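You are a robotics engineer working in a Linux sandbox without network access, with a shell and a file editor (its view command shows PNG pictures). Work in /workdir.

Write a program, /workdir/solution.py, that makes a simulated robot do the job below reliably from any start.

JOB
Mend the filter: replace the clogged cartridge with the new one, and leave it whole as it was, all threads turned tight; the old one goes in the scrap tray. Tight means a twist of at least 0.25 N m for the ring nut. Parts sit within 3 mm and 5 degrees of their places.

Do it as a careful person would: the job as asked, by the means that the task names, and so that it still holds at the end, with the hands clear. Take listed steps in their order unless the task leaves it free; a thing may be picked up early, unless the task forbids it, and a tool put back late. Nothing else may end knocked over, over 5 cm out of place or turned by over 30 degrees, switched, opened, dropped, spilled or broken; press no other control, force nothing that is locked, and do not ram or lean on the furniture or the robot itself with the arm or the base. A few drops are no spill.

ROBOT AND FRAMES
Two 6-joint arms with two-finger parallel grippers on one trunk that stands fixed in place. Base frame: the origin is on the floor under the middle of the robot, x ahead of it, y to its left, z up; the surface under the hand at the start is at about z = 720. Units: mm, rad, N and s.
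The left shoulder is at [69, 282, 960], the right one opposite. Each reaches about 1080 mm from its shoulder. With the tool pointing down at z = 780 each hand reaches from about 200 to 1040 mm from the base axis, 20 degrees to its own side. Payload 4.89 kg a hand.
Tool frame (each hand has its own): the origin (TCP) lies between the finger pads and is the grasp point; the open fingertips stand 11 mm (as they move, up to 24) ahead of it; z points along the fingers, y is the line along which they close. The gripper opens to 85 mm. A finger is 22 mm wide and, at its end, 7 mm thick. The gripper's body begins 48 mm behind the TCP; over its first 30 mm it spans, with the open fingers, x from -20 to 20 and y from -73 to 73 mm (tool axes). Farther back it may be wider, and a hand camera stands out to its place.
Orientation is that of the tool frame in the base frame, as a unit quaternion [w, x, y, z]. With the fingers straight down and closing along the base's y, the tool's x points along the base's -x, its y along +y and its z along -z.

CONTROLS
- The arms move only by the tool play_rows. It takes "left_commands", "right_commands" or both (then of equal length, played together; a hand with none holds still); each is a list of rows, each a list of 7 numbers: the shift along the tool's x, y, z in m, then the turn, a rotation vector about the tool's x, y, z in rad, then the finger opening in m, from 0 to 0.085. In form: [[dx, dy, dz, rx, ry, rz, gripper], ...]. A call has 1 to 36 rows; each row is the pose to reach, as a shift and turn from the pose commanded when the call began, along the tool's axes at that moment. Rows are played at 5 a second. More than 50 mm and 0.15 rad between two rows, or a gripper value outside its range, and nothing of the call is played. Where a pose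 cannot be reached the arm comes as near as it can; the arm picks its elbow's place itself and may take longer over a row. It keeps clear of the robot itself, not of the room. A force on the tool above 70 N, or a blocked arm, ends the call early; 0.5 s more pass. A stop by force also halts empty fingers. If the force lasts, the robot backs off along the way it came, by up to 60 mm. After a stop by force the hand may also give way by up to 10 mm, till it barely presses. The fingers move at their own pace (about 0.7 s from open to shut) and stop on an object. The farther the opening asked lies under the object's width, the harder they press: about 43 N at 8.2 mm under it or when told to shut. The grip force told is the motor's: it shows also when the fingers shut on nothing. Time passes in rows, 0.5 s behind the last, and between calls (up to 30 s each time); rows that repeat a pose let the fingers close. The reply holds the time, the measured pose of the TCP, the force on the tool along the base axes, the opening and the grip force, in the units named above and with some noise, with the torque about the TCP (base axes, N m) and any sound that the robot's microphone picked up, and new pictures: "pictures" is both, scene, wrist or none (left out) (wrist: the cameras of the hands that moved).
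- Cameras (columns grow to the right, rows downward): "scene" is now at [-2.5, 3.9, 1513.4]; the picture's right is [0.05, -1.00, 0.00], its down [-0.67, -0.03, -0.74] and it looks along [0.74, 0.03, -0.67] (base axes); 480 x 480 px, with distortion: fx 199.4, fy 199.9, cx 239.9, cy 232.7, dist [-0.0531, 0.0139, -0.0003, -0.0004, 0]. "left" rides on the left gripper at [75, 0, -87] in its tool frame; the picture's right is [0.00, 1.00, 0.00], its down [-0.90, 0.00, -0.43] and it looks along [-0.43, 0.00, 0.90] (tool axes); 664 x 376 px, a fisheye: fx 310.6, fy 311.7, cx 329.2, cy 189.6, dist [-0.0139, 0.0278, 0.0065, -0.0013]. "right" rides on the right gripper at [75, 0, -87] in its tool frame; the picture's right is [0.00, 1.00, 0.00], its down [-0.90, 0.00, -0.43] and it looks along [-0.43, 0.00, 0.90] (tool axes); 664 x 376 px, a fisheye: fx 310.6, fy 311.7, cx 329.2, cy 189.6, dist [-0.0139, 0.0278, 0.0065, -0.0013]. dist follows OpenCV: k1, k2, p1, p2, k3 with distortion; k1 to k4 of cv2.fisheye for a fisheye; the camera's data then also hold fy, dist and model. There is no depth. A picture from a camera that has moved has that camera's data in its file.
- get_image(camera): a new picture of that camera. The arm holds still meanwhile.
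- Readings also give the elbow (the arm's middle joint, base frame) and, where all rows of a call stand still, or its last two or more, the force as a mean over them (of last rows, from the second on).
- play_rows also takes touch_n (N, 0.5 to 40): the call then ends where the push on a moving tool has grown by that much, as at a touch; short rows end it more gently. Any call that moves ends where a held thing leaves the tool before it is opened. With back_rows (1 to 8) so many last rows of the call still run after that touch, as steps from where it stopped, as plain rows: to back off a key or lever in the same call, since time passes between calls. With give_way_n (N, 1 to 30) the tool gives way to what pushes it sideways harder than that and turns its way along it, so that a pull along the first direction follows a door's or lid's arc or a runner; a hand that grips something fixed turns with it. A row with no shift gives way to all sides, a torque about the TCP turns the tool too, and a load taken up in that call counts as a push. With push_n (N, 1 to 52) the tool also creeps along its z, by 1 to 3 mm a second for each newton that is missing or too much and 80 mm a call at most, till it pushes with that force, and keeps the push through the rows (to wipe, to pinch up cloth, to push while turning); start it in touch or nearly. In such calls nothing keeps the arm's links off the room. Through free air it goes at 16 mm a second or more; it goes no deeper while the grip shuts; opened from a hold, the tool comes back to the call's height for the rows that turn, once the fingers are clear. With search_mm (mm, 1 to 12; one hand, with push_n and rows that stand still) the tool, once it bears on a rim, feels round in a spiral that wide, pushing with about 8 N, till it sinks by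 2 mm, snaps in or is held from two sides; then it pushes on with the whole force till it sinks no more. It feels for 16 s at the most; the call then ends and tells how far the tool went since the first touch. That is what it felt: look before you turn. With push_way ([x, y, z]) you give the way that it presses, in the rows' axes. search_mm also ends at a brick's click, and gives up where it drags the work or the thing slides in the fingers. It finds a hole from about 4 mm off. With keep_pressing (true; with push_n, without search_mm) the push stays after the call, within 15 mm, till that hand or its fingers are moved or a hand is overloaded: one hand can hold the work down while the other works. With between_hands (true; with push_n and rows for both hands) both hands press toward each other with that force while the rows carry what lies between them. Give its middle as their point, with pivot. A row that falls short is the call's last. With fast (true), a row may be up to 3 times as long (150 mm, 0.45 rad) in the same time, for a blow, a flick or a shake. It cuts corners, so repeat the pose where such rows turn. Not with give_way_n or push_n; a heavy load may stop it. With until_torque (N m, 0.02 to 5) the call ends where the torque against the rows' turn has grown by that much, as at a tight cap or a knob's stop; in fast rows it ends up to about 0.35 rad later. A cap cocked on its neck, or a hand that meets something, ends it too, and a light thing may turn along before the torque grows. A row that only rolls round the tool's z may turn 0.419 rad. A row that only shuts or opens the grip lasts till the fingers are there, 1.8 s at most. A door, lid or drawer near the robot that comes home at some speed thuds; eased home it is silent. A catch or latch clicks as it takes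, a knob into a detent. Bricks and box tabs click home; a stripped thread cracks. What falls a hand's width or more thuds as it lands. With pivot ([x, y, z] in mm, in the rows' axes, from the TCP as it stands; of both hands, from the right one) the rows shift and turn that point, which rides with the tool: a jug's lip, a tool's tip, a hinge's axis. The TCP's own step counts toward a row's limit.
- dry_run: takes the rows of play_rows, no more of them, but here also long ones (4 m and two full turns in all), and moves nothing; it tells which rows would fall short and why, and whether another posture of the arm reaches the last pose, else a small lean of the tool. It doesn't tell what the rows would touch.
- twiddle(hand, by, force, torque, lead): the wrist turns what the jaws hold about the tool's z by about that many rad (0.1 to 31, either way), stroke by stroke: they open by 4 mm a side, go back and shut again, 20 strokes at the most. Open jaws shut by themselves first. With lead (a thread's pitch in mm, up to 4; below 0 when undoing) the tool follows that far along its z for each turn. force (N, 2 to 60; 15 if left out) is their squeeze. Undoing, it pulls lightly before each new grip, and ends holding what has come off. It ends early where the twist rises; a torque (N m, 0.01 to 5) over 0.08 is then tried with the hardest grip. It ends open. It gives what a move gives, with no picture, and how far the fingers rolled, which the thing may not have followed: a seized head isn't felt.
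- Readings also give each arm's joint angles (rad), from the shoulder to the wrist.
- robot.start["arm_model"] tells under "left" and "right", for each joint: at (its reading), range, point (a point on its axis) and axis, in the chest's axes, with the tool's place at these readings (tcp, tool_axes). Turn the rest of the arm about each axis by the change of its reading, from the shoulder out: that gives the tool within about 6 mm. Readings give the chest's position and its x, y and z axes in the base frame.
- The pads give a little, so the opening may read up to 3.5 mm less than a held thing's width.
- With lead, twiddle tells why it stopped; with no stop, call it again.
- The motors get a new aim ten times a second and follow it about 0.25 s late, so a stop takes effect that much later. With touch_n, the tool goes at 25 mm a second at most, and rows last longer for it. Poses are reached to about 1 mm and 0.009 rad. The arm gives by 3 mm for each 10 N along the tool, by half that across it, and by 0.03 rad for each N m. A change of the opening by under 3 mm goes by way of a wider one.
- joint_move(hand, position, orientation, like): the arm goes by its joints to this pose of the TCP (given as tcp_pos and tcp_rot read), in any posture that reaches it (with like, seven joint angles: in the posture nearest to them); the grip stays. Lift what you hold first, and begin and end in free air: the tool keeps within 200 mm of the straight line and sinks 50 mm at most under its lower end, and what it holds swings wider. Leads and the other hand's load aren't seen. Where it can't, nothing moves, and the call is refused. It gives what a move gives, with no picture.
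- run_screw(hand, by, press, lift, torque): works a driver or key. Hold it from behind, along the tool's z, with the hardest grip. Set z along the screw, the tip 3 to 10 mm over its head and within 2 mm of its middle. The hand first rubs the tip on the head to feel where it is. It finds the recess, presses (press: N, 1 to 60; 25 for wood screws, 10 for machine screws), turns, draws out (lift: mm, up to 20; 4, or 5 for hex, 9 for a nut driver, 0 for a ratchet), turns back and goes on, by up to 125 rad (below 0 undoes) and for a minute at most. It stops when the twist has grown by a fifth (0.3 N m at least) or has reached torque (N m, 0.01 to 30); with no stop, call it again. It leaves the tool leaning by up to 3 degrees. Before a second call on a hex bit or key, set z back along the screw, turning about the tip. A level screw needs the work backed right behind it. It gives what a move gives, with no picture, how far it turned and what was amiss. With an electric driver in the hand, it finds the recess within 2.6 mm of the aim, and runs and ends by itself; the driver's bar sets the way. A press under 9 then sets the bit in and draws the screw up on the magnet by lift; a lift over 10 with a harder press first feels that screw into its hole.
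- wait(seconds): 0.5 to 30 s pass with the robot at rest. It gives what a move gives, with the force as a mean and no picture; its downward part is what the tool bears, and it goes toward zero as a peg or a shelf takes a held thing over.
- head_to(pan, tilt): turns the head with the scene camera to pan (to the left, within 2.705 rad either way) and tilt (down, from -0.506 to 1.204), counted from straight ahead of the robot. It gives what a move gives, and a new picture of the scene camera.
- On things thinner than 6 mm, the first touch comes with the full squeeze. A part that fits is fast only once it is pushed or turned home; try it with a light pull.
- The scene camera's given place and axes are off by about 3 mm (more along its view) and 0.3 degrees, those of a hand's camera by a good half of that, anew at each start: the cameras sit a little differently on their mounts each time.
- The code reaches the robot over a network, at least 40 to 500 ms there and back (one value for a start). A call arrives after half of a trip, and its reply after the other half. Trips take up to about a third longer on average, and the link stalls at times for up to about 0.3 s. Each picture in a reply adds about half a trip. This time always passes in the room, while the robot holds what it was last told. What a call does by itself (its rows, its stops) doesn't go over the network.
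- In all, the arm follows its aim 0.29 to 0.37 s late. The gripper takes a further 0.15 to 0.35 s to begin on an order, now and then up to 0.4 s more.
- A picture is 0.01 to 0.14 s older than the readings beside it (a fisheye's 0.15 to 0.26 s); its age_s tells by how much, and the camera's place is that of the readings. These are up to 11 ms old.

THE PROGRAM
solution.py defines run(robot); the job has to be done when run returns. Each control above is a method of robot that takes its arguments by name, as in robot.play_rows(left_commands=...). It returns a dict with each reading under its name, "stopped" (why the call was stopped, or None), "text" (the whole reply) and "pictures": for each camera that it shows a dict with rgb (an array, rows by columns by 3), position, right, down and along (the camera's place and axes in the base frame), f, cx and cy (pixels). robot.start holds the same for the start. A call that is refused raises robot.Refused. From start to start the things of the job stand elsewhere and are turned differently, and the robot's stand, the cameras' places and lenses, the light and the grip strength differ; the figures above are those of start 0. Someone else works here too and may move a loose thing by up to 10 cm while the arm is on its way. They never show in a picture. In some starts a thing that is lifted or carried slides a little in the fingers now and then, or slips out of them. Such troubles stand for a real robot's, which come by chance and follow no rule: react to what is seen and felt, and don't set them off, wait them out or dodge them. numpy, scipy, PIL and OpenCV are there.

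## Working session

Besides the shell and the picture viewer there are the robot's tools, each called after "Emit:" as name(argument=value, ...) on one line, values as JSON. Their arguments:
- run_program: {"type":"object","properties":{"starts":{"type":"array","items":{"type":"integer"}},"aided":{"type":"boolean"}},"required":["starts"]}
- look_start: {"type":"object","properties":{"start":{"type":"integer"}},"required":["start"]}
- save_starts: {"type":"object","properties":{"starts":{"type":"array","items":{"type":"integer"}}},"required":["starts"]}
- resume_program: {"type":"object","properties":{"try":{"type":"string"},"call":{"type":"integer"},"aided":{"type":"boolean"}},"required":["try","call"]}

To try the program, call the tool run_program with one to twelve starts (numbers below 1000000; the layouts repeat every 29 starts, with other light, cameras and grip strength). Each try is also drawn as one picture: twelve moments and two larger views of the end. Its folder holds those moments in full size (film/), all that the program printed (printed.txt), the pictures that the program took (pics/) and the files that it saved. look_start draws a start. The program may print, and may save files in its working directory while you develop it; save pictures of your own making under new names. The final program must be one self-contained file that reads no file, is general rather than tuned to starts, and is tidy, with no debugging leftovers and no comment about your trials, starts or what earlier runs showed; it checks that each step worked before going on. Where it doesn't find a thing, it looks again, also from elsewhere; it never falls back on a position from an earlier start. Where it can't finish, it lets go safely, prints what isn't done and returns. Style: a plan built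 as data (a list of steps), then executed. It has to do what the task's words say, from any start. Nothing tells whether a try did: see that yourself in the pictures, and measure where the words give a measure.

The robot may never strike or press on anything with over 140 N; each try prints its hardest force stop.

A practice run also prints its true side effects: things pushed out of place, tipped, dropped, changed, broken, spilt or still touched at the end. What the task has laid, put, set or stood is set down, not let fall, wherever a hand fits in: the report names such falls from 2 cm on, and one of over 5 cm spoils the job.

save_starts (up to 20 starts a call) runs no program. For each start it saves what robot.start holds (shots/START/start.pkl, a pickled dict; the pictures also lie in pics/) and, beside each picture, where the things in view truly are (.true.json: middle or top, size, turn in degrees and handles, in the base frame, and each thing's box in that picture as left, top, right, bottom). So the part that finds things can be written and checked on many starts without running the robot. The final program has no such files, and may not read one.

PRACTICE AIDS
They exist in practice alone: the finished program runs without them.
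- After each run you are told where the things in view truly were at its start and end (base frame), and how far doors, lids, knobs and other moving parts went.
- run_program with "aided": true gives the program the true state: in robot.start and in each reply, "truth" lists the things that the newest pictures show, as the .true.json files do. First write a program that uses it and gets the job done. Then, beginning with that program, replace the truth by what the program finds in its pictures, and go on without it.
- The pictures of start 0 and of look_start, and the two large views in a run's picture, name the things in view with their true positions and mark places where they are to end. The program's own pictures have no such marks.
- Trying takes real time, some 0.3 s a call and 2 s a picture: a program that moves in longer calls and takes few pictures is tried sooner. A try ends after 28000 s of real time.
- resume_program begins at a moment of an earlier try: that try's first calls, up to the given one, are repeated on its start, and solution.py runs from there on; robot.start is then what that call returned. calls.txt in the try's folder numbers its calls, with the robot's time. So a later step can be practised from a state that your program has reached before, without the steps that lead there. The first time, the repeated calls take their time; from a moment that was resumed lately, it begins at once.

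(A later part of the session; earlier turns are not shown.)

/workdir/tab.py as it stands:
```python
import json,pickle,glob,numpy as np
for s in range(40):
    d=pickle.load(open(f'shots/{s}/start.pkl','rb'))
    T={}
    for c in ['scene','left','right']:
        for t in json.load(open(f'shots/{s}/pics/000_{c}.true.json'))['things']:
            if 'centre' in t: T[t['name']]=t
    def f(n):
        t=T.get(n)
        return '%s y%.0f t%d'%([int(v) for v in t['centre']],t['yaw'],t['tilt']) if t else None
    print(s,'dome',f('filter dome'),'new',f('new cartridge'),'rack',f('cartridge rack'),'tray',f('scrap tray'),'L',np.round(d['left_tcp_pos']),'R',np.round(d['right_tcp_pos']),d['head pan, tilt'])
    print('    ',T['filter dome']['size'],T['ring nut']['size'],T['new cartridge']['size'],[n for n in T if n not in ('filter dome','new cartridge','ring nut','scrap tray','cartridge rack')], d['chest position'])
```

```bash
cd /workdir && ls && ls runs && cat dev/a1.py && cat dev/pr.sh && cat dev/mont.py
```

```text
dev
m.png
m2.png
pics
runs
shots
solution.py
start0
tab.py
003_start2
003_start21
004_start2
005_start2
006_start2
007_start2
008_start2
009_start2
010_start2
011_start2
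012_start0
012_start1
012_start3
012_start4
012_start5
012_start6
import pickle
import numpy as np
from scipy.spatial.transform import Rotation as Rot

UP = np.array([0., 0., 1.])
DOWN = np.diag([-1.0, 1.0, -1.0])
TABLE = 720.
def rz(a): return Rot.from_rotvec([0, 0, a]).as_matrix()
def ry(a): return Rot.from_rotvec([0, a, 0]).as_matrix()
def facing(az=0., slant=0.): return rz(az) @ ry(-slant) @ DOWN
def at(xy, z): return np.array([xy[0], xy[1], z], float)

DATA = []
TRUTH = {}
def note(r, tag):
    names = []
    for t in r.get('truth', []):
        if 'centre' in t: TRUTH[t['name']] = t; names.append(t['name'])
    for cam, pic in r.get('pictures', {}).items():
        DATA.append(dict(tag=tag, cam=cam, pic=pic, truth=r.get('truth'), hands={s: (a.p, a.R, a.opening) for s, a in ARMS.items()}))
    return names
ARMS = {}
JOB = ('ring nut','filter dome','clogged cartridge','new cartridge')

class Arm:
    def __init__(s, robot, side):
        s.robot, s.side = robot, side
        s.read(robot.start); s.grip = min(85., s.opening); ARMS[side] = s
    def read(s, r):
        k = s.side + '_'; s.r = r
        w, x, y, z = r[k+'tcp_rot']
        s.p = np.array(r[k+'tcp_pos'], float); s.R = Rot.from_quat([x, y, z, w]).as_matrix()
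        s.force = np.array(r[k+'force']); s.moment = np.array(r[k+'moment']); s.opening = r[k+'opening']; s.gf = r[k+'grip_force']
    def aim(s):
        if np.linalg.norm(s.force) < 2.5: return s.p
        return s.p - s.R @ (np.array([.15, .15, .3]) * (s.R.T @ s.force))
    def send(s, rows, tag, **kw):
        r = s.robot.play_rows(**{s.side+'_commands': [[float(v) for v in x] for x in rows]}, **kw)
        for a in ARMS.values(): a.read(r)
        extra = r['text'].split('head pan, tilt')[-1].split('\n')[1:]
        az = np.arctan2(-s.R[0,1], s.R[1,1])
        print(f"[{r['time']:.0f}] {s.side[0]} {tag}: p={np.round(s.p,1)} az={az:.3f} F={s.force} M={s.moment} op={s.opening} gf={s.gf} {extra if extra else ''}")
        if r.get('pictures'):
            for n in note(r, tag):
                t = TRUTH[n]
                if n in JOB and np.linalg.norm(np.array(t['centre'])-s.p) < 90:
                    print('       ', n, t['centre'], t['yaw'], t['tilt'], 'in tool', np.round(s.R.T @ (t['centre']-s.p), 1))
        return r
    def go(s, *way, R=None, grip=None, step=40., turn=.14, hold=1, tag='go', **kw):
        p0, R0 = s.aim(), s.R
        rows = []
        if grip is not None and grip != s.grip:
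            s.grip = grip; rows.append((p0, R0))
        p, Q = p0, R0
        for w in way:
            q, S = w if isinstance(w, tuple) else (w, Q if R is None else R)
            q = np.array(q, float); rv = Rot.from_matrix(Q.T @ S).as_rotvec()
            n = max(1, int(np.ceil(max(np.linalg.norm(q-p)/step, np.linalg.norm(rv)/turn) - 1e-6)))
            rows += [(p+(q-p)*i/n, Q @ Rot.from_rotvec(rv*i/n).as_matrix()) for i in range(1, n+1)]
            p, Q = q, S
        rows += [(p, Q)] * (hold if rows else max(1, hold))
        while rows:
            part, rows = rows[:36], rows[36:]
            k = dict(kw)
            if rows: k.pop('pictures', None)
            r = s.send([[*(R0.T @ (q-p0)/1000), *Rot.from_matrix(R0.T @ S).as_rotvec(), s.grip/1000] for q, S in part], tag, **k)
            if r['stopped']: break
            p0, R0 = part[-1]
        return r
    def settle(s, p, R=None, tol=.7, n=2):
        for _ in range(n):
            if np.linalg.norm(s.p-p) > tol: s.go(p, R=R, tag='settle')

SL = np.radians(52); A0, A1 = -0.3, 1.3
def nutpose(c, z, az):
    R = facing(az, SL)
    return at(c, z) - R[:,2]*10, R
def arc(c, z0, z1, a0, a1, step=.13):
    n = int(np.ceil(abs(a1-a0)/step))
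    return [nutpose(c, z0+(z1-z0)*i/n, a0+(a1-a0)*i/n) for i in range(1, n+1)]
def twist(H, c): return H.moment[2] + np.cross((H.p-at(c,0))/1000, H.force)[2]
def azim(H): return np.arctan2(-H.R[0,1], H.R[1,1])
def T(n): return np.array(TRUTH[n]['centre'])
def snap(robot, cam, tag):
    note(robot.get_image(camera=cam), tag)

class Lost(Exception): pass
def held(H, w):
    if abs(H.opening - w) > 3: raise Lost()

def engage(H, c, z, az):
    p, R = nutpose(c, z, az)
    H.go((p - R[:,2]*90 + [0,0,70], R), (p - R[:,2]*35, R), grip=70, pictures='wrist', tag='nut hover')
    H.go(p, R=R, step=12, tag='nut in')
def disengage(H, c):
    H.go(H.p - H.R[:,2]*70, H.p - H.R[:,2]*70 + [0,0,70], grip=70, tag='nut out')

def unscrew(H, c):
    z = 773.
    engage(H, c, z, A1)
    H.go(grip=50, tag='probe', pictures='wrist'); l1 = (H.R[:2,1], H.R[:2,1] @ H.p[:2])
    H.go(*arc(c, z, z, A1, A0), grip=70, tag='back')
    H.go(grip=50, tag='probe', pictures='wrist'); l2 = (H.R[:2,1], H.R[:2,1] @ H.p[:2])
    c = np.linalg.solve([l1[0], l2[0]], [l1[1], l2[1]]); print('axis', c)
    H.go(nutpose(c, z, A0), grip=70)
    for k in range(18):
        rise = (A1-A0)/2/np.pi*2.5
        H.go(*arc(c, z, z+rise, A0, A1), grip=46, tag='undo')
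        z += rise
        if k >= 10:
            z0 = H.p[2]
            H.go(H.p+[0,0,3.5], hold=2, tag='pull')
            if H.p[2]-z0 > 1.8 and H.force[2] > -3:
                H.go(H.p-[0,0,H.p[2]-z0]); break
        H.go(*arc(c, z, z, A1, A0), grip=70, tag='back')
    disengage(H, c)
    return c

def screw(H, c):
    z = 781.
    engage(H, c, z, A1)
    tot = 0
    for k in range(18):
        rise = (A1-A0)/2/np.pi*2.5
        r = H.go(*arc(c, z, z-rise-.3, A1, A0, .13 if tot < 17 else .06), grip=49, tag='do', until_torque=.25)
        tot += A1-azim(H); z = max(773, z-rise)
        if r['stopped']: break
        H.go(*arc(c, z, z, A0, A1), grip=70, tag='back')
    print('turned', tot)
    for k in range(6):
        a = azim(H)
        H.go(*arc(c, z, z, a, a-.06, .02), tag='tight')
        tw = [twist(H, c)]
        for i in range(4):
            H.read(H.robot.wait(seconds=.5)); tw.append(twist(H, c))
        print('twist', np.round(tw, 2))
        if np.mean(tw) > .5: break
    H.go(grip=70, pictures='wrist', tag='done')
    disengage(H, c)

def pick_upright(H, name, depth, width, az=0.):
    R = facing(az)
    for k in range(4):
        p = T(name); top = TRUTH[name]['foot_top_z'][1]
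        H.go((at(p, top+70), R), grip=width+30, pictures='wrist', tag='look '+name)
        if np.linalg.norm(T(name)-p) < 3: break
        print('MOVED', name, p, T(name))
    H.go(at(p, top+25), R=R, pictures='wrist', tag='hover '+name)
    if np.linalg.norm(T(name)-p) > 3: print('MOVED LATE', name, p, T(name)); raise Lost()
    H.go(at(p, top-depth), R=R, step=15)
    H.settle(at(p, top-depth), R, n=1)
    H.go(grip=width-10, pictures='wrist', tag='grip '+name); held(H, width)

def carry(H, w, *way, **kw):
    H.go(*way, pictures='wrist', tag='carry', **kw); held(H, w)

def set_down(H, xy, z, w):
    carry(H, w, at(xy, z+14))
    H.go(at(xy, z-10), touch_n=3, pictures='wrist', tag='touch'); held(H, w)
    H.go(grip=w+25, pictures='wrist', tag='release')

def insert(H, c, z, w, force):
    carry(H, w, at(c, z+16), step=20)
    H.settle(at(c, z+16), DOWN)
    r = H.go(push_n=force, search_mm=4, hold=2, pictures='wrist', tag='insert'); held(H, w)
    print('depth left', H.p[2]-z)

def run(robot):
    try: job(robot)
    except Lost:
        print('LOST')
        for H in ARMS.values():
            if H.p[2] < 990 and H.grip < 40:
                robot.wait(seconds=2)
                H.go(at(H.p, 960), R=DOWN, grip=85, pictures='both', tag='lost')
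        print({n: (TRUTH[n]['centre'], TRUTH[n]['tilt']) for n in JOB if n in TRUTH})
    finally:
        pickle.dump(DATA, open('data.pkl', 'wb'))

def job(robot):
    L, H = Arm(robot, 'left'), Arm(robot, 'right')
    note(robot.start, 'start')
    c = T('filter dome')[:2]
    H.go(at((520, c[1]-170), 1000), R=DOWN, pictures='wrist', tag='survey')
    for x, y in ((450, 330), (450, 200), (580, 200), (580, 330)):
        L.go(at((x, c[1]+y), 940), R=DOWN, pictures='wrist', tag='survey')
    print('new', TRUTH['new cartridge'])
    L.go(at((520, 380), 1000))
    H.go(at(c-[30,0], 900), pictures='wrist', tag='filter')
    c = unscrew(H, c + [1.5, -2])
    H.go((at(c-[0,60], 920), DOWN))
    pick_upright(H, 'filter dome', 24, 40.5)
    park = c + [-140, -120]
    carry(H, 40.5, at(c, 860), step=10); carry(H, 40.5, at(c, 922)); carry(H, 40.5, at(park, 922))
    set_down(H, park, 780, 40.5)
    H.go(at(park, 900), pictures='wrist', tag='parked')
    pick_upright(H, 'clogged cartridge', 17, 28)
    carry(H, 28, at(c, 840), step=5); carry(H, 28, at(c, 880))
    tray = T('scrap tray')
    carry(H, 28, at(tray, 880))
    set_down(H, T('scrap tray'), 776, 28)
    H.go(at(tray, 900), pictures='wrist', tag='scrapped')
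    H.go(at((500, c[1]-300), 950))
    L.go(at(T('new cartridge')-[20,0,0], 900), pictures='wrist', tag='new')
    if TRUTH['new cartridge']['tilt'] > 10: print('lying'); return
    pick_upright(L, 'new cartridge', 17, 28)
    carry(L, 28, at(L.p, 810)); carry(L, 28, at(L.p, 870)); carry(L, 28, at(c, 870))
    insert(L, c, 818, 28, 25)
    L.go(at(c, 900), grip=55, pictures='wrist', tag='inserted')
    L.go(at((520, 380), 1000))
    pick_upright(H, 'filter dome', 24, 40.5)
    carry(H, 40.5, at(H.p, 820)); carry(H, 40.5, at(H.p, 922)); carry(H, 40.5, at(c, 922))
    H.settle(at(c, 922), DOWN, tol=1.2)
    insert(H, c, 830, 40.5, 15)
    H.go(at(c, 900), grip=70, pictures='wrist', tag='domed')
    screw(H, c)
    H.go((at((520, c[1]-200), 950), DOWN), pictures='both', tag='end')
sed 's/z=\[[^]]*\]//; s/q6=[^ ]*//; s/stop=None//; s/\[[0-9]*.0, [0-9]*.0, [0-9]*.0\]$//' $1/printed.txt | cut -c1-${2:-190}
import sys
from PIL import Image, ImageDraw
out=sys.argv[1]; cols=int(sys.argv[2]); sc=float(sys.argv[3]); fs=sys.argv[4:]
ims=[Image.open(f).convert('RGB') for f in fs]
w=int(max(i.width for i in ims)*sc); h=int(max(i.height for i in ims)*sc)
W=Image.new('RGB',(w*cols,h*((len(ims)+cols-1)//cols)))
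for k,i in enumerate(ims):
    j=i.resize((int(i.width*sc),int(i.height*sc)),Image.LANCZOS)
    ImageDraw.Draw(j).text((3,3),'/'.join(fs[k].split('/')[-3:]),fill=(255,0,255))
    W.paste(j,(w*(k%cols),h*(k//cols)))
W.save(out)
```

```bash
cd /workdir && ls runs/012_start0 runs/012_start1 runs/012_start1/pics | head -100; python3 tab.py | head -40
```

```text
runs/012_start0:
calls.txt
data.pkl
film
film.png
pics
printed.txt
solution.py

runs/012_start1:
calls.txt
data.pkl
film
film.png
pics
printed.txt
solution.py

runs/012_start1/pics:
000_left.json
000_left.png
000_right.json
000_right.png
000_scene.json
000_scene.png
001_right.json
001_right.png
002_left.json
002_left.png
003_left.json
003_left.png
005_left.json
005_left.png
006_left.json
006_left.png
008_right.json
008_right.png
010_right.json
010_right.png
013_right.json
013_right.png
016_right.json
016_right.png
059_right.json
059_right.png
061_right.json
061_right.png
064_right.json
064_right.png
065_right.json
065_right.png
067_right.json
067_right.png
068_right.json
068_right.png
069_right.json
069_right.png
070_right.json
070_right.png
071_right.json
071_right.png
073_right.json
073_right.png
074_right.json
074_right.png
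075_right.json
075_right.png
078_right.json
078_right.png
080_right.json
080_right.png
081_right.json
081_right.png
082_right.json
082_right.png
083_right.json
083_right.png
084_right.json
084_right.png
086_right.json
086_right.png
087_right.json
087_right.png
089_left.json
089_left.png
090_left.json
090_left.png
091_left.json
091_left.png
095_left.json
095_left.png
096_left.json
096_left.png
097_left.json
097_left.png
098_left.json
098_left.png
099_left.json
099_left.png
103_left.json
0 dome [632, 35, 812] y-90 t0 new [445, 261, 754] y-76 t0 rack [527, 275, 732] y-123 t0 tray [557, -245, 735] y-90 t0 L [ 543.  316. 1065.] R [ 522. -204. 1051.] [0.045, 0.733]
     [45.0, 45.0, 84.0] [56.0, 56.0, 19.0] [28.0, 28.0, 69.0] ['brass stem', 'air coupling', 'exhaust silencer', 'stem rack', 'yellow lead plug'] [0.0, 0.0, 960.0]
1 dome [632, 85, 812] y-90 t0 new [444, 285, 754] y171 t0 rack [461, 352, 732] y-59 t0 tray [557, -195, 735] y-90 t0 L [ 644.  410. 1073.] R [ 539. -154. 1081.] [-0.003, 0.916]
     [45.0, 45.0, 84.0] [56.0, 56.0, 19.0] [28.0, 28.0, 69.0] ['brass stem', 'air coupling', 'filter leaflet', 'yellow lead plug', 'exhaust silencer', 'stem rack'] [-0.0, -0.0, 960.0]
2 dome [632, 35, 812] y-90 t0 new [563, 387, 754] y131 t0 rack [567, 305, 732] y-90 t0 tray [557, -245, 735] y-90 t0 L [ 646.  317. 1077.] R [ 536. -164. 1055.] [0.065, 0.881]
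     [45.0, 45.0, 84.0] [56.0, 56.0, 19.0] [28.0, 28.0, 69.0] ['filter leaflet', 'brass stem', 'air coupling', 'exhaust silencer'] [0.0, -0.0, 959.9]
3 dome [632, 85, 812] y-90 t0 new [692, 206, 754] y-10 t0 rack [567, 355, 732] y-90 t0 tray [557, -195, 735] y-90 t0 L [ 689.  382. 1047.] R [ 645. -176. 1072.] [-0.117, 0.855]
     [45.0, 45.0, 84.0] [56.0, 56.0, 19.0] [28.0, 28.0, 69.0] ['filter leaflet', 'air coupling', 'brass stem', 'exhaust silencer', 'yellow lead plug', 'stem rack'] [-0.0, 0.1, 960.0]
4 dome [632, 85, 812] y-90 t0 new [485, 425, 754] y-165 t0 rack [567, 355, 732] y-90 t0 tray [557, -195, 735] y-90 t0 L [ 590.  374. 1035.] R [ 533. -173. 1132.] [0.26, 0.757]
     [45.0, 45.0, 84.0] [56.0, 56.0, 19.0] [28.0, 28.0, 69.0] ['yellow lead plug', 'black hose plug', 'brass stem', 'air coupling', 'blue hose plug'] [-0.0, -0.0, 960.0]
5 dome [632, 35, 812] y-90 t0 new [610, 208, 754] y90 t0 rack [567, 305, 732] y-90 t0 tray [557, -245, 735] y-90 t0 L [ 620.  355. 1132.] R [ 533. -174. 1115.] [-0.066, 0.967]
     [45.0, 45.0, 84.0] [56.0, 56.0, 19.0] [28.0, 28.0, 69.0] ['filter leaflet'] [-0.1, -0.2, 960.1]
6 dome [632, 85, 812] y-90 t0 new [479, 370, 754] y-158 t0 rack [567, 355, 732] y-90 t0 tray [557, -195, 735] y-90 t0 L [ 591.  318. 1047.] R [ 611. -151. 1090.] [0.236, 0.808]
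     [45.0, 45.0, 84.0] [56.0, 56.0, 19.0] [28.0, 28.0, 69.0] ['filter leaflet', 'air coupling', 'brass stem', 'exhaust silencer'] [0.0, -0.0, 960.0]
7 dome [632, -15, 812] y-90 t0 new [566, 343, 754] y101 t0 rack [567, 255, 732] y-90 t0 tray [557, -295, 735] y-90 t0 L [ 503.  247. 1117.] R [ 533. -172. 1093.] [0.089, 0.834]
     [45.0, 45.0, 84.0] [56.0, 56.0, 19.0] [28.0, 28.0, 69.0] [] [-0.2, -0.1, 959.9]
8 dome [632, -15, 812] y-90 t0 new [591, 171, 754] y-155 t0 rack [567, 255, 732] y-90 t0 tray [557, -295, 735] y-90 t0 L [ 517.  217. 1078.] R [ 518. -212. 1117.] [-0.244, 0.944]
     [45.0, 45.0, 84.0] [56.0, 56.0, 19.0] [28.0, 28.0, 69.0] [] [0.1, -0.1, 960.1]
9 dome [632, 35, 812] y-90 t0 new [461, 273, 734] y149 t90 rack [537, 315, 732] y-121 t0 tray [557, -245, 735] y-90 t0 L [ 521.  206. 1133.] R [ 579. -231. 1083.] [0.049, 1.038]
     [45.0, 45.0, 84.0] [56.0, 56.0, 19.0] [28.0, 28.0, 69.0] ['air coupling', 'brass stem', 'exhaust silencer', 'stem rack'] [-0.1, 0.0, 960.1]
10 dome [632, 35, 812] y-90 t0 new [674, 177, 754] y-97 t0 rack [567, 305, 732] y-90 t0 tray [557, -245, 735] y-90 t0 L [ 630.  248. 1099.] R [ 498. -257. 1137.] [-0.211, 0.773]
     [45.0, 45.0, 84.0] [56.0, 56.0, 19.0] [28.0, 28.0, 69.0] ['brass stem', 'air coupling'] [-0.2, -0.0, 959.9]
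11 dome [632, 35, 812] y-90 t0 new [580, 139, 754] y-177 t0 rack [567, 305, 732] y-90 t0 tray [557, -245, 735] y-90 t0 L [ 652.  287. 1060.] R [ 529. -280. 1102.] [-0.058, 0.953]
     [45.0, 45.0, 84.0] [56.0, 56.0, 19.0] [28.0, 28.0, 69.0] ['brass stem', 'air coupling', 'exhaust silencer', 'filter leaflet', 'stem rack'] [-0.1, 0.0, 959.8]
12 dome [632, -15, 812] y-90 t0 new [604, 182, 754] y8 t0 rack [567, 255, 732] y-90 t0 tray [557, -295, 735] y-90 t0 L [ 527.  192. 1049.] R [ 552. -284. 1042.] [-0.033, 0.712]
     [45.0, 45.0, 84.0] [56.0, 56.0, 19.0] [28.0, 28.0, 69.0] ['air coupling', 'brass stem', 'exhaust silencer', 'stem rack', 'filter leaflet'] [0.1, 0.0, 960.0]
13 dome [632, 35, 812] y-90 t0 new [451, 261, 754] y90 t0 rack [567, 305, 732] y-90 t0 tray [557, -245, 735] y-90 t0 L [ 525.  197. 1111.] R [ 560. -196. 1060.] [0.049, 1.044]
     [45.0, 45.0, 84.0] [56.0, 56.0, 19.0] [28.0, 28.0, 69.0] ['filter leaflet', 'air coupling', 'brass stem', 'exhaust silencer', 'stem rack'] [0.1, -0.0, 960.0]
14 dome [632, 35, 812] y-90 t0 new [606, 153, 754] y-167 t0 rack [567, 305, 732] y-90 t0 tray [557, -245, 735] y-90 t0 L [ 662.  337. 1073.] R [ 524. -198. 1107.] [-0.082, 1.026]
     [45.0, 45.0, 84.0] [56.0, 56.0, 19.0] [28.0, 28.0, 69.0] ['filter leaflet', 'brass stem', 'air coupling'] [-0.0, -0.1, 960.1]
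15 dome [632, 35, 812] y-90 t0 new [697, 169, 754] y23 t0 rack [567, 305, 732] y-90 t0 tray [557, -245, 735] y-90 t0 L [ 583.  300. 1126.] R [ 554. -260. 1075.] [0.162, 0.852]
     [45.0, 45.0, 84.0] [56.0, 56.0, 19.0] [28.0, 28.0, 69.0] ['air coupling', 'brass stem', 'exhaust silencer', 'stem rack'] [0.1, 0.1, 960.1]
16 dome [632, 35, 812] y-90 t0 new [628, 173, 754] y1 t0 rack [567, 305, 732] y-90 t0 tray [557, -245, 735] y-90 t0 L [ 708.  336. 1036.] R [ 588. -259. 1122.] [-0.019, 0.888]
     [45.0, 45.0, 84.0] [56.0, 56.0, 19.0] [28.0, 28.0, 69.0] ['air coupling', 'brass stem', 'exhaust silencer', 'yellow lead plug'] [-0.0, -0.1, 960.1]
17 dome [632, 35, 812] y-90 t0 new [616, 103, 762] y4 t0 rack [567, 305, 732] y-90 t0 tray [557, -245, 735] y-90 t0 L [ 516.  219. 1051.] R [ 515. -222. 1076.] [0.089, 0.677]
     [45.0, 45.0, 84.0] [56.0, 56.0, 19.0] [28.0, 28.0, 69.0] ['brass stem', 'air coupling', 'filter leaflet', 'exhaust silencer', 'stem rack'] [0.0, 0.1, 960.0]
18 dome [632, 35, 812] y-90 t0 new [644, 168, 754] y-60 t0 rack [567, 305, 732] y-90 t0 tray [557, -245, 735] y-90 t0 L [ 530.  182. 1099.] R [ 619. -299. 1032.] [-0.031, 0.944]
     [45.0, 45.0, 84.0] [56.0, 56.0, 19.0] [28.0, 28.0, 69.0] ['air coupling', 'brass stem', 'exhaust silencer', 'stem rack', 'filter leaflet'] [0.0, -0.1, 960.0]
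19 dome [632, -15, 812] y-90 t0 new [683, 94, 754] y-98 t0 rack [567, 255, 732] y-90 t0 tray [557, -295, 735] y-90 t0 L [ 674.  281. 1056.] R [ 655. -302. 1038.] [-0.136, 0.916]
     [45.0, 45.0, 84.0] [56.0, 56.0, 19.0] [28.0, 28.0, 69.0] ['air coupling', 'brass stem', 'filter leaflet', 'exhaust silencer', 'stem rack'] [-0.1, 0.1, 960.0]
```

```bash
cd /workdir && grep -v -E "undo|back:|r do:" runs/012_start1/printed.txt | cut -c1-230 | sed 's/  */ /g' | sed -n 1,140p
```

```text
[1] r survey: p=[519.1 -86. 998.8] az=-0.000 F=[-0.4 0. -0.9] M=[0.03 0.02 0.01] op=85.2 gf=0.0 
[4] l survey: p=[449.6 412.7 940.5] az=-0.000 F=[ 0.1 -0.4 0. ] M=[ 0.01 -0.03 0.02] op=85.2 gf=0.0 
[5] l survey: p=[451.1 288.1 939.7] az=-0.000 F=[ 0.5 -0.5 0. ] M=[-0.01 -0.01 0.03] op=85.2 gf=0.0 
[7] l survey: p=[579.2 282.4 939.5] az=-0.000 F=[ 0.1 -0.1 0.4] M=[ 0.01 -0.02 -0.01] op=85.2 gf=0.1 
[9] l survey: p=[579.8 416.7 938.9] az=-0.000 F=[ 0.1 -0.2 -0.4] M=[-0.01 0. 0.01] op=85.2 gf=0.1 
new {'name': 'new cartridge', 'centre': [444.0, 285.0, 754.0], 'size': [28.0, 28.0, 69.0], 'yaw': 171.0, 'tilt': 0, 'foot_top_z': [720.0, 789.0]}
[10] l go: p=[ 521.2 378.9 1000.7] az=-0.000 F=[-0.2 -0.6 0.2] M=[0.03 0.02 0.02] op=85.2 gf=0.1 
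[12] r filter: p=[602. 86.1 899.8] az=-0.000 F=[ 0.9 -0.1 0.1] M=[ 0.02 -0.01 -0.01] op=85.2 gf=0.1 
[17] r nut hover: p=[623.7 48.3 801.7] az=1.295 F=[0.5 0.5 0.1] M=[ 0. -0.03 0. ] op=70.5 gf=0.1 
 filter dome [632.0, 85.0, 812.0] -90.0 0 in tool [-31.2 1.9 23.3]
 ring nut [632.0, 85.0, 769.0] -90.0 0 in tool [ 2.7 2.1 49.7]
[18] r nut in: p=[632.4 76. 779.5] az=1.306 F=[0.8 0.4 0.2] M=[-0.01 0.02 0. ] op=70.5 gf=0.1 
[20] r probe: p=[629.7 76.5 779.9] az=1.312 F=[-9.2 -2.7 0.9] M=[0.03 0.26 0.14] op=55.8 gf=12.2 
 filter dome [632.0, 85.0, 812.0] -90.0 0 in tool [-30.7 0.2 -12.9]
 ring nut [632.0, 85.0, 769.0] -90.0 0 in tool [ 3.1 -0.1 13.7]
[26] r probe: p=[627.1 86.5 780.2] az=-0.302 F=[ 1.5 6.4 -0.4] M=[ 0.01 -0.05 0.05] op=55.6 gf=11.1 
 filter dome [632.0, 85.0, 812.0] -90.0 0 in tool [-28.3 0.3 -15.4]
 ring nut [632.0, 85.0, 769.0] -90.0 0 in tool [ 5.7 -0.1 10.9]
axis [631.94823979 84.9905227 ]
[28] r go: p=[624. 85.5 778.2] az=-0.302 F=[ 0.3 1. -0.3] M=[ 0.02 -0.02 0.02] op=70.0 gf=0.1 
[117] r pull: p=[629.8 77.2 785.7] az=1.302 F=[ -0.5 -3. -14.8] M=[ 0.02 -0.08 0.06] op=54.7 gf=20.8 
[127] r pull: p=[630.2 77.4 791.3] az=1.298 F=[ 0.1 0. -0.1] M=[ 0.02 -0.02 -0.01] op=55.1 gf=17.5 
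[128] r go: p=[630. 77.4 788.2] az=1.298 F=[-0.2 0. 0.6] M=[-0.01 0.01 -0.01] op=55.1 gf=16.7 
[131] r nut out: p=[615.1 24.5 900.1] az=1.298 F=[ 0. -0.2 -0.8] M=[ 0. -0.01 0.01] op=70.8 gf=0.1 
[134] r go: p=[631.8 25.2 920.2] az=-0.000 F=[-0.6 -0.9 -0.9] M=[ 0.03 -0.01 -0.01] op=70.8 gf=0.0 
[135] r look filter dome: p=[632.4 87.2 925.4] az=-0.000 F=[ 0.3 0. -0.3] M=[0.02 0.01 0. ] op=70.8 gf=0.0 
[136] r hover filter dome: p=[631.9 82.9 877.5] az=-0.000 F=[-0.8 0.9 0.3] M=[0.02 0.01 0.02] op=70.8 gf=0.1 
 filter dome [632.0, 85.0, 812.0] -90.0 0 in tool [-0.1 2.5 65.5]
[138] r go: p=[632.4 85. 830.7] az=-0.000 F=[ 0.1 -0.2 -0.1] M=[-0.01 0. 0. ] op=70.4 gf=0.0 
[139] r settle: p=[632.3 84.8 830.7] az=-0.000 F=[-0.3 -0.2 0.2] M=[ 0. -0.01 -0.01] op=70.4 gf=0.0 
[141] r grip filter dome: p=[632.4 84.8 829.5] az=-0.000 F=[ 0.8 -0.4 -0.9] M=[ 0. -0.04 -0.01] op=40.3 gf=18.1 
 filter dome [632.0, 85.0, 812.0] -90.0 0 in tool [ 0.4 0.1 17.5]
 ring nut [632.0, 85.0, 777.0] -70.0 0 in tool [ 0.3 -0. 52.5]
[142] r carry: p=[631.2 85.1 860.3] az=-0.000 F=[ 1. 0.3 -1.5] M=[-0.02 0. 0. ] op=40.3 gf=18.9 
 filter dome [631.0, 85.0, 842.0] -90.0 0 in tool [ 0.2 -0.2 18.3]
 ring nut [632.0, 85.0, 800.0] -69.0 0 in tool [-0.9 -0.3 60.3]
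[144] r carry: p=[632.4 85.6 920.4] az=-0.000 F=[ 0.4 -0.7 -2.1] M=[-0.02 0.01 0.01] op=40.3 gf=18.7 
 filter dome [632.0, 86.0, 903.0] -90.0 0 in tool [ 0.4 0.3 17.4]
 ring nut [633.0, 86.0, 860.0] -69.0 0 in tool [-0.7 0.2 60.4]
[146] r carry: p=[492.9 -35.4 922.7] az=-0.000 F=[-0.2 1.2 -2.2] M=[ 0.01 0. -0.01] op=40.3 gf=18.8 
 filter dome [492.0, -35.0, 905.0] -90.0 0 in tool [ 0.9 0.3 17.7]
 ring nut [493.0, -35.0, 862.0] -68.0 0 in tool [-0.2 0.2 60.7]
[147] r carry: p=[491.2 -36.6 793.4] az=-0.000 F=[-0.4 -0.4 -2.1] M=[0.01 0. 0.01] op=40.3 gf=18.8 
 filter dome [491.0, -37.0, 776.0] -90.0 0 in tool [ 0.2 -0.5 17.4]
 ring nut [491.0, -36.0, 733.0] -68.0 0 in tool [ 0.1 0.4 60.4]
[149] r touch: p=[491.7 -35.5 779.4] az=-0.000 F=[ 0.1 0.4 -1.8] M=[ 0.01 -0.02 -0.02] op=40.3 gf=18.6 ["stopped in row 1 (right hand): the force on the tool changed by as much as was asked; the commanded pose now lies on the row
 filter dome [491.0, -35.0, 762.0] -90.0 0 in tool [ 0.7 0.4 17.4]
 ring nut [492.0, -36.0, 729.0] -68.0 0 in tool [-0.4 -0.7 50.4]
[150] r release: p=[491.6 -35.5 779.6] az=-0.000 F=[ 1.3 0.3 -0.1] M=[ 0.01 0.02 -0.01] op=65.8 gf=0.0 
 filter dome [491.0, -35.0, 762.0] -90.0 0 in tool [ 0.6 0.4 17.6]
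 ring nut [492.0, -36.0, 729.0] -68.0 0 in tool [-0.5 -0.7 50.6]
[152] r parked: p=[490.5 -33.9 901.9] az=-0.000 F=[-0.4 -0.2 -0.4] M=[ 0.01 -0.02 -0.05] op=65.8 gf=0.1 
[154] r look clogged cartridge: p=[632.5 83.3 905.4] az=-0.000 F=[0.8 0.1 0.5] M=[-0.01 -0.02 0.02] op=58.9 gf=0.1 
[156] r hover clogged cartridge: p=[632.1 85.3 859.7] az=-0.000 F=[ 0.3 -0.7 -0.3] M=[ 0.01 0.02 -0.02] op=58.9 gf=0.0 
 clogged cartridge [632.0, 85.0, 801.0] -90.0 0 in tool [ 0.1 -0.1 58.7]
[157] r go: p=[632.4 85. 817.2] az=-0.000 F=[-0.4 0. 0.6] M=[ 0.01 -0.03 -0.02] op=58.9 gf=0.0 
[158] r settle: p=[631.5 86.2 817.7] az=-0.000 F=[-0.6 0. -0.3] M=[-0.01 0.02 -0.02] op=58.9 gf=0.1 
[160] r grip clogged cartridge: p=[631.4 85.5 818. ] az=-0.000 F=[-0.7 -3. 0.3] M=[-0.12 0. 0. ] op=28.0 gf=16.8 
 clogged cartridge [632.0, 85.0, 801.0] -90.0 1 in tool [-0.5 -0.4 17. ]
[162] r carry: p=[631.3 86.4 839.4] az=-0.000 F=[ 0.7 -0.2 -0.1] M=[-0.01 -0.01 -0.01] op=28.0 gf=17.1 ['heard: pop']
 clogged cartridge [632.0, 86.0, 822.0] -90.0 1 in tool [-0.6 -0.3 17.4]
[163] r carry: p=[632.1 83.2 880. ] az=-0.000 F=[ 0.3 -0.1 -0.5] M=[ 0. 0.01 -0.01] op=28.0 gf=16.7 
 clogged cartridge [633.0, 83.0, 863.0] -90.0 1 in tool [-0.9 -0.2 17. ]
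[165] r carry: p=[ 557.2 -195.3 877.7] az=-0.000 F=[ 0.3 -0.1 -0.2] M=[0. 0.02 0. ] op=28.0 gf=17.1 
 clogged cartridge [558.0, -195.0, 861.0] -90.0 1 in tool [-0.8 0.4 16.7]
[167] r carry: p=[ 556.9 -194. 790.8] az=-0.000 F=[ 0.3 1.1 -0.5] M=[ 0.06 -0.02 -0.02] op=28.0 gf=17.2 
 clogged cartridge [557.0, -194.0, 774.0] -90.0 1 in tool [-0.1 0. 16.8]
[168] r touch: p=[ 557. -193.8 775.6] az=-0.000 F=[-0.4 0.3 0.3] M=[ 0. -0.03 0.05] op=28.0 gf=16.9 ["stopped in row 1 (right hand): the force on the tool changed by as much as was asked; the commanded pose now lies on the 
 clogged cartridge [557.0, -194.0, 759.0] -90.0 1 in tool [ 0. -0.2 16.6]
[170] r release: p=[ 556.9 -193.8 775.6] az=-0.000 F=[ 1.1 -1. -0.2] M=[-0.02 -0.01 -0.01] op=52.9 gf=0.1 
 clogged cartridge [557.0, -194.0, 758.0] -90.0 0 in tool [-0.1 -0.2 17.6]
[172] r scrapped: p=[ 557.1 -196.1 900.6] az=-0.000 F=[ 1.2 -0.8 0.6] M=[ 0. -0.03 0.01] op=52.9 gf=0.0 
[173] r go: p=[ 499.8 -213.6 950.1] az=-0.000 F=[0.3 1. 1.2] M=[ 0. -0.03 0.01] op=52.9 gf=0.2 
[175] l new: p=[424.2 284.5 899.7] az=-0.000 F=[-0.5 -0.6 -0.2] M=[ 0. -0.02 0. ] op=85.2 gf=0.1 
[176] l look new cartridge: p=[444.3 285.5 859.2] az=-0.000 F=[-0.2 -0.1 -0.4] M=[ 0.01 0.02 -0.03] op=58.6 gf=0.0 
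[178] l hover new cartridge: p=[442.4 284. 814.1] az=-0.000 F=[-0.9 -1.1 -1. ] M=[ 0.01 -0.01 0. ] op=58.6 gf=0.0 
 new cartridge [444.0, 285.0, 754.0] 171.0 0 in tool [-1.6 1. 60.1]
[179] l go: p=[444.7 285.8 771.4] az=-0.000 F=[-0.5 0.1 0.7] M=[-0.02 0. 0.02] op=58.6 gf=0.0 
[180] l settle: p=[444.7 285. 771.4] az=-0.000 F=[ 0.2 -0.2 -0.1] M=[ 0.05 0.03 -0.01] op=58.6 gf=0.1 
[182] l grip new cartridge: p=[443.7 285.3 771.6] az=-0.000 F=[-0.2 -0.3 -0.9] M=[-0.05 -0.02 0.01] op=27.6 gf=17.0 
 new cartridge [444.0, 285.0, 755.0] 171.0 0 in tool [-0.3 -0.3 16.6]
[183] l carry: p=[445.2 286.3 809. ] az=-0.000 F=[ 0.1 0.2 -0.3] M=[-0.03 0.02 0.01] op=27.6 gf=16.8 
 new cartridge [446.0, 286.0, 792.0] 171.0 0 in tool [-0.8 -0.3 17. ]
[184] l carry: p=[444.5 286.2 870.9] az=-0.000 F=[-0.5 0.5 0.5] M=[ 0.01 -0.02 0.03] op=27.6 gf=17.2 
 new cartridge [445.0, 286.0, 854.0] 171.0 0 in tool [-0.5 -0.2 16.9]
[186] l carry: p=[632. 84.9 869.5] az=-0.000 F=[ 0.1 0. -0.9] M=[0. 0.01 0. ] op=27.6 gf=16.8 
 new cartridge [633.0, 85.0, 853.0] 171.0 0 in tool [-1. 0.1 16.5]
[188] l carry: p=[632.3 85.1 835.6] az=-0.000 F=[-0.9 0.9 0. ] M=[ 0.01 -0.01 0.04] op=27.6 gf=16.8 
 new cartridge [633.0, 85.0, 819.0] 171.0 0 in tool [-0.7 -0.1 16.6]
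[189] l settle: p=[631. 85.1 833.6] az=-0.000 F=[ 0.6 -0.7 0.1] M=[ 0. -0.01 0.03] op=27.6 gf=17.3 
[190] l settle: p=[632. 85.2 834.5] az=-0.000 F=[-0.4 0.6 0.5] M=[-0.06 0.03 0. ] op=27.6 gf=17.1 
[195] l insert: p=[631.7 85.2 813.8] az=0.006 F=[-1.2 0.2 0.8] M=[-0.02 -0.01 0.07] op=27.6 gf=16.9 ['heard: snap', 'stopped in row 2 (left hand): it sank and bears again, or is held from two sides; the commanded pose is now t
 new cartridge [632.0, 85.0, 801.0] 170.0 0 in tool [-0.4 -0.2 12.8]
depth left -4.2000000000000455
[197] l inserted: p=[630.7 84.9 901.7] az=0.006 F=[-0.8 -0.7 0.3] M=[ 0.02 -0.01 0.03] op=55.8 gf=0.1 
[200] l go: p=[523. 380.4 999.5] az=0.006 F=[-0.1 -1. -0.6] M=[-0.01 0.03 -0.03] op=55.8 gf=0.0 
[203] r look filter dome: p=[491.7 -33.5 874. ] az=-0.000 F=[ 0.4 -0.3 -0.4] M=[ 0.02 -0.03 -0.02] op=71.1 gf=0.1 
[204] r hover filter dome: p=[491.5 -36.6 830.4] az=-0.000 F=[-1. -0.6 -1.1] M=[-0.01 0.02 0.01] op=71.1 gf=0.1 
 filter dome [491.0, -35.0, 762.0] -90.0 0 in tool [ 0.4 1.2 68.4]
[206] r go: p=[490.5 -35. 778.9] az=-0.000 F=[ 1.2 0.1 -1.1] M=[ 0.02 0. -0.06] op=71.1 gf=0.1 
[207] r settle: p=[490.5 -35.1 780. ] az=-0.000 F=[ 0.5 0.1 -0.1] M=[ 0. -0.03 0.03] op=71.1 gf=0.1 
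[209] r grip filter dome: p=[490.5 -35.1 780. ] az=-0.000 F=[ 0.1 0.6 -0.7] M=[ 0.01 -0.01 -0.01] op=39.8 gf=18.1 
 filter dome [491.0, -35.0, 762.0] -90.0 0 in tool [-0.5 -0. 18. ]
 ring nut [492.0, -36.0, 729.0] -68.0 0 in tool [-1.6 -1.2 51. ]
[210] r carry: p=[491. -34.5 819.5] az=-0.000 F=[-0.3 -1. -1.9] M=[ 0.02 -0.01 0.01] op=39.8 gf=18.5 
 filter dome [491.0, -34.0, 802.0] -90.0 0 in tool [-0.1 0.4 17.5]
 ring nut [492.0, -34.0, 759.0] -68.0 0 in tool [-1.2 0.3 60.5]
[211] r carry: p=[490.8 -34.6 924.2] az=-0.000 F=[-0.7 0.7 -1.6] M=[0.03 0.02 0.01] op=39.8 gf=17.9 
 filter dome [491.0, -34.0, 906.0] -90.0 0 in tool [-0.3 0.5 18.2]
 ring nut [492.0, -35.0, 864.0] -68.0 0 in tool [-1.4 -0.6 60.2]
[213] r carry: p=[631.8 84.4 920.3] az=-0.000 F=[-0.7 0. -1.2] M=[-0.01 -0.02 -0.02] op=39.8 gf=18.3 
 filter dome [632.0, 84.0, 902.0] -90.0 0 in tool [-0.3 -0.5 18.3]
 ring nut [633.0, 84.0, 860.0] -68.0 0 in tool [-1.4 -0.8 60.3]
[214] r settle: p=[632. 85.3 922.1] az=0.000 F=[ 0.1 0.1 -2. ] M=[ 0.02 -0.06 -0.01] op=39.8 gf=18.4 
[216] r carry: p=[632.1 85. 845.3] az=0.000 F=[-0.8 -0.3 -2.2] M=[0.02 0. 0.01] op=39.8 gf=18.3 
 filter dome [633.0, 85.0, 828.0] -90.0 1 in tool [-1. 0.1 17.3]
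 new cartridge [632.0, 85.0, 801.0] 170.0 0 in tool [-0.1 0.2 44.3]
 ring nut [633.0, 84.0, 785.0] -68.0 1 in tool [-1.1 -0.8 60.3]
[217] r settle: p=[632.3 84.9 846.1] az=0.000 F=[ 0.1 -0.2 -2.3] M=[ 0. 0.02 -0.01] op=39.8 gf=18.0 
[225] r insert: p=[631.7 83.9 828.6] az=-0.008 F=[0.1 0.3 1.3] M=[-0.06 -0.03 -0.01] op=39.8 gf=18.3 ['stopped in row 2 (right hand): it sank and bears again, or is held from two sides; the commanded pose is now the measured one'
 filter dome [632.0, 84.0, 812.0] -90.0 1 in tool [-0. -0.3 16.6]
 new cartridge [632.0, 85.0, 801.0] 170.0 0 in tool [ 0.2 0.5 27.6]
 ring nut [632.0, 85.0, 777.0] -68.0 0 in tool [ 0.6 -0. 51.6]
depth left -1.3999999999999773
[227] r domed: p=[632.3 84.7 899.6] az=-0.008 F=[0.5 1. 0.1] M=[-0.03 0.01 0.01] op=70.7 gf=0.0 
 filter dome [632.0, 85.0, 812.0] -90.0 0 in tool [ 1.9 -1.6 87.6]
[230] r nut hover: p=[622.1 52.5 807.1] az=1.303 F=[ 0.1 -0.9 0.1] M=[ 0. -0.03 0. ] op=70.7 gf=0.1 
 filter dome [632.0, 85.0, 812.0] -90.0 0 in tool [-24.7 -0.9 23.8]
 new cartridge [632.0, 85.0, 801.0] 170.0 0 in tool [-16. -1. 30.6]
 ring nut [632.0, 85.0, 777.0] -68.0 0 in tool [ 3. -1. 45.3]
[232] r nut in: p=[630.9 77.1 788.1] az=1.297 F=[-0.4 -0.2 0. ] M=[0. 0.01 0.01] op=70.7 gf=0.0 
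turned 18.92239075384115
[334] r tight: p=[625. 85.4 780.2] az=-0.054 F=[ 2.8 -1.4 2.5] M=[ 0.14 -0.01 0.44] op=55.6 gf=11.8 
twist [0.45 0.39 0.22 0.26 0.13]
[339] r tight: p=[623.7 86. 779.7] az=-0.116 F=[2.2 4.2 3.4] M=[ 0.07 -0.09 0.41] op=56.0 gf=12.7 
twist [0.37 0.4 0.17 0.2 0.25]
[345] r tight: p=[625.2 86.3 779.5] az=-0.174 F=[ 1.1 -1.5 0.6] M=[ 0.09 -0.01 0.49] op=56.0 gf=12.9 
twist [0.5 0.25 0.29 0.21 0.27]
[351] r tight: p=[624.7 86.8 779.5] az=-0.242 F=[ 2. -1.3 0.5] M=[ 0.1 -0.11 0.11] op=56.0 gf=13.4 
twist [ 0.12 -0.18 -0.22 0.15 0.35]
```

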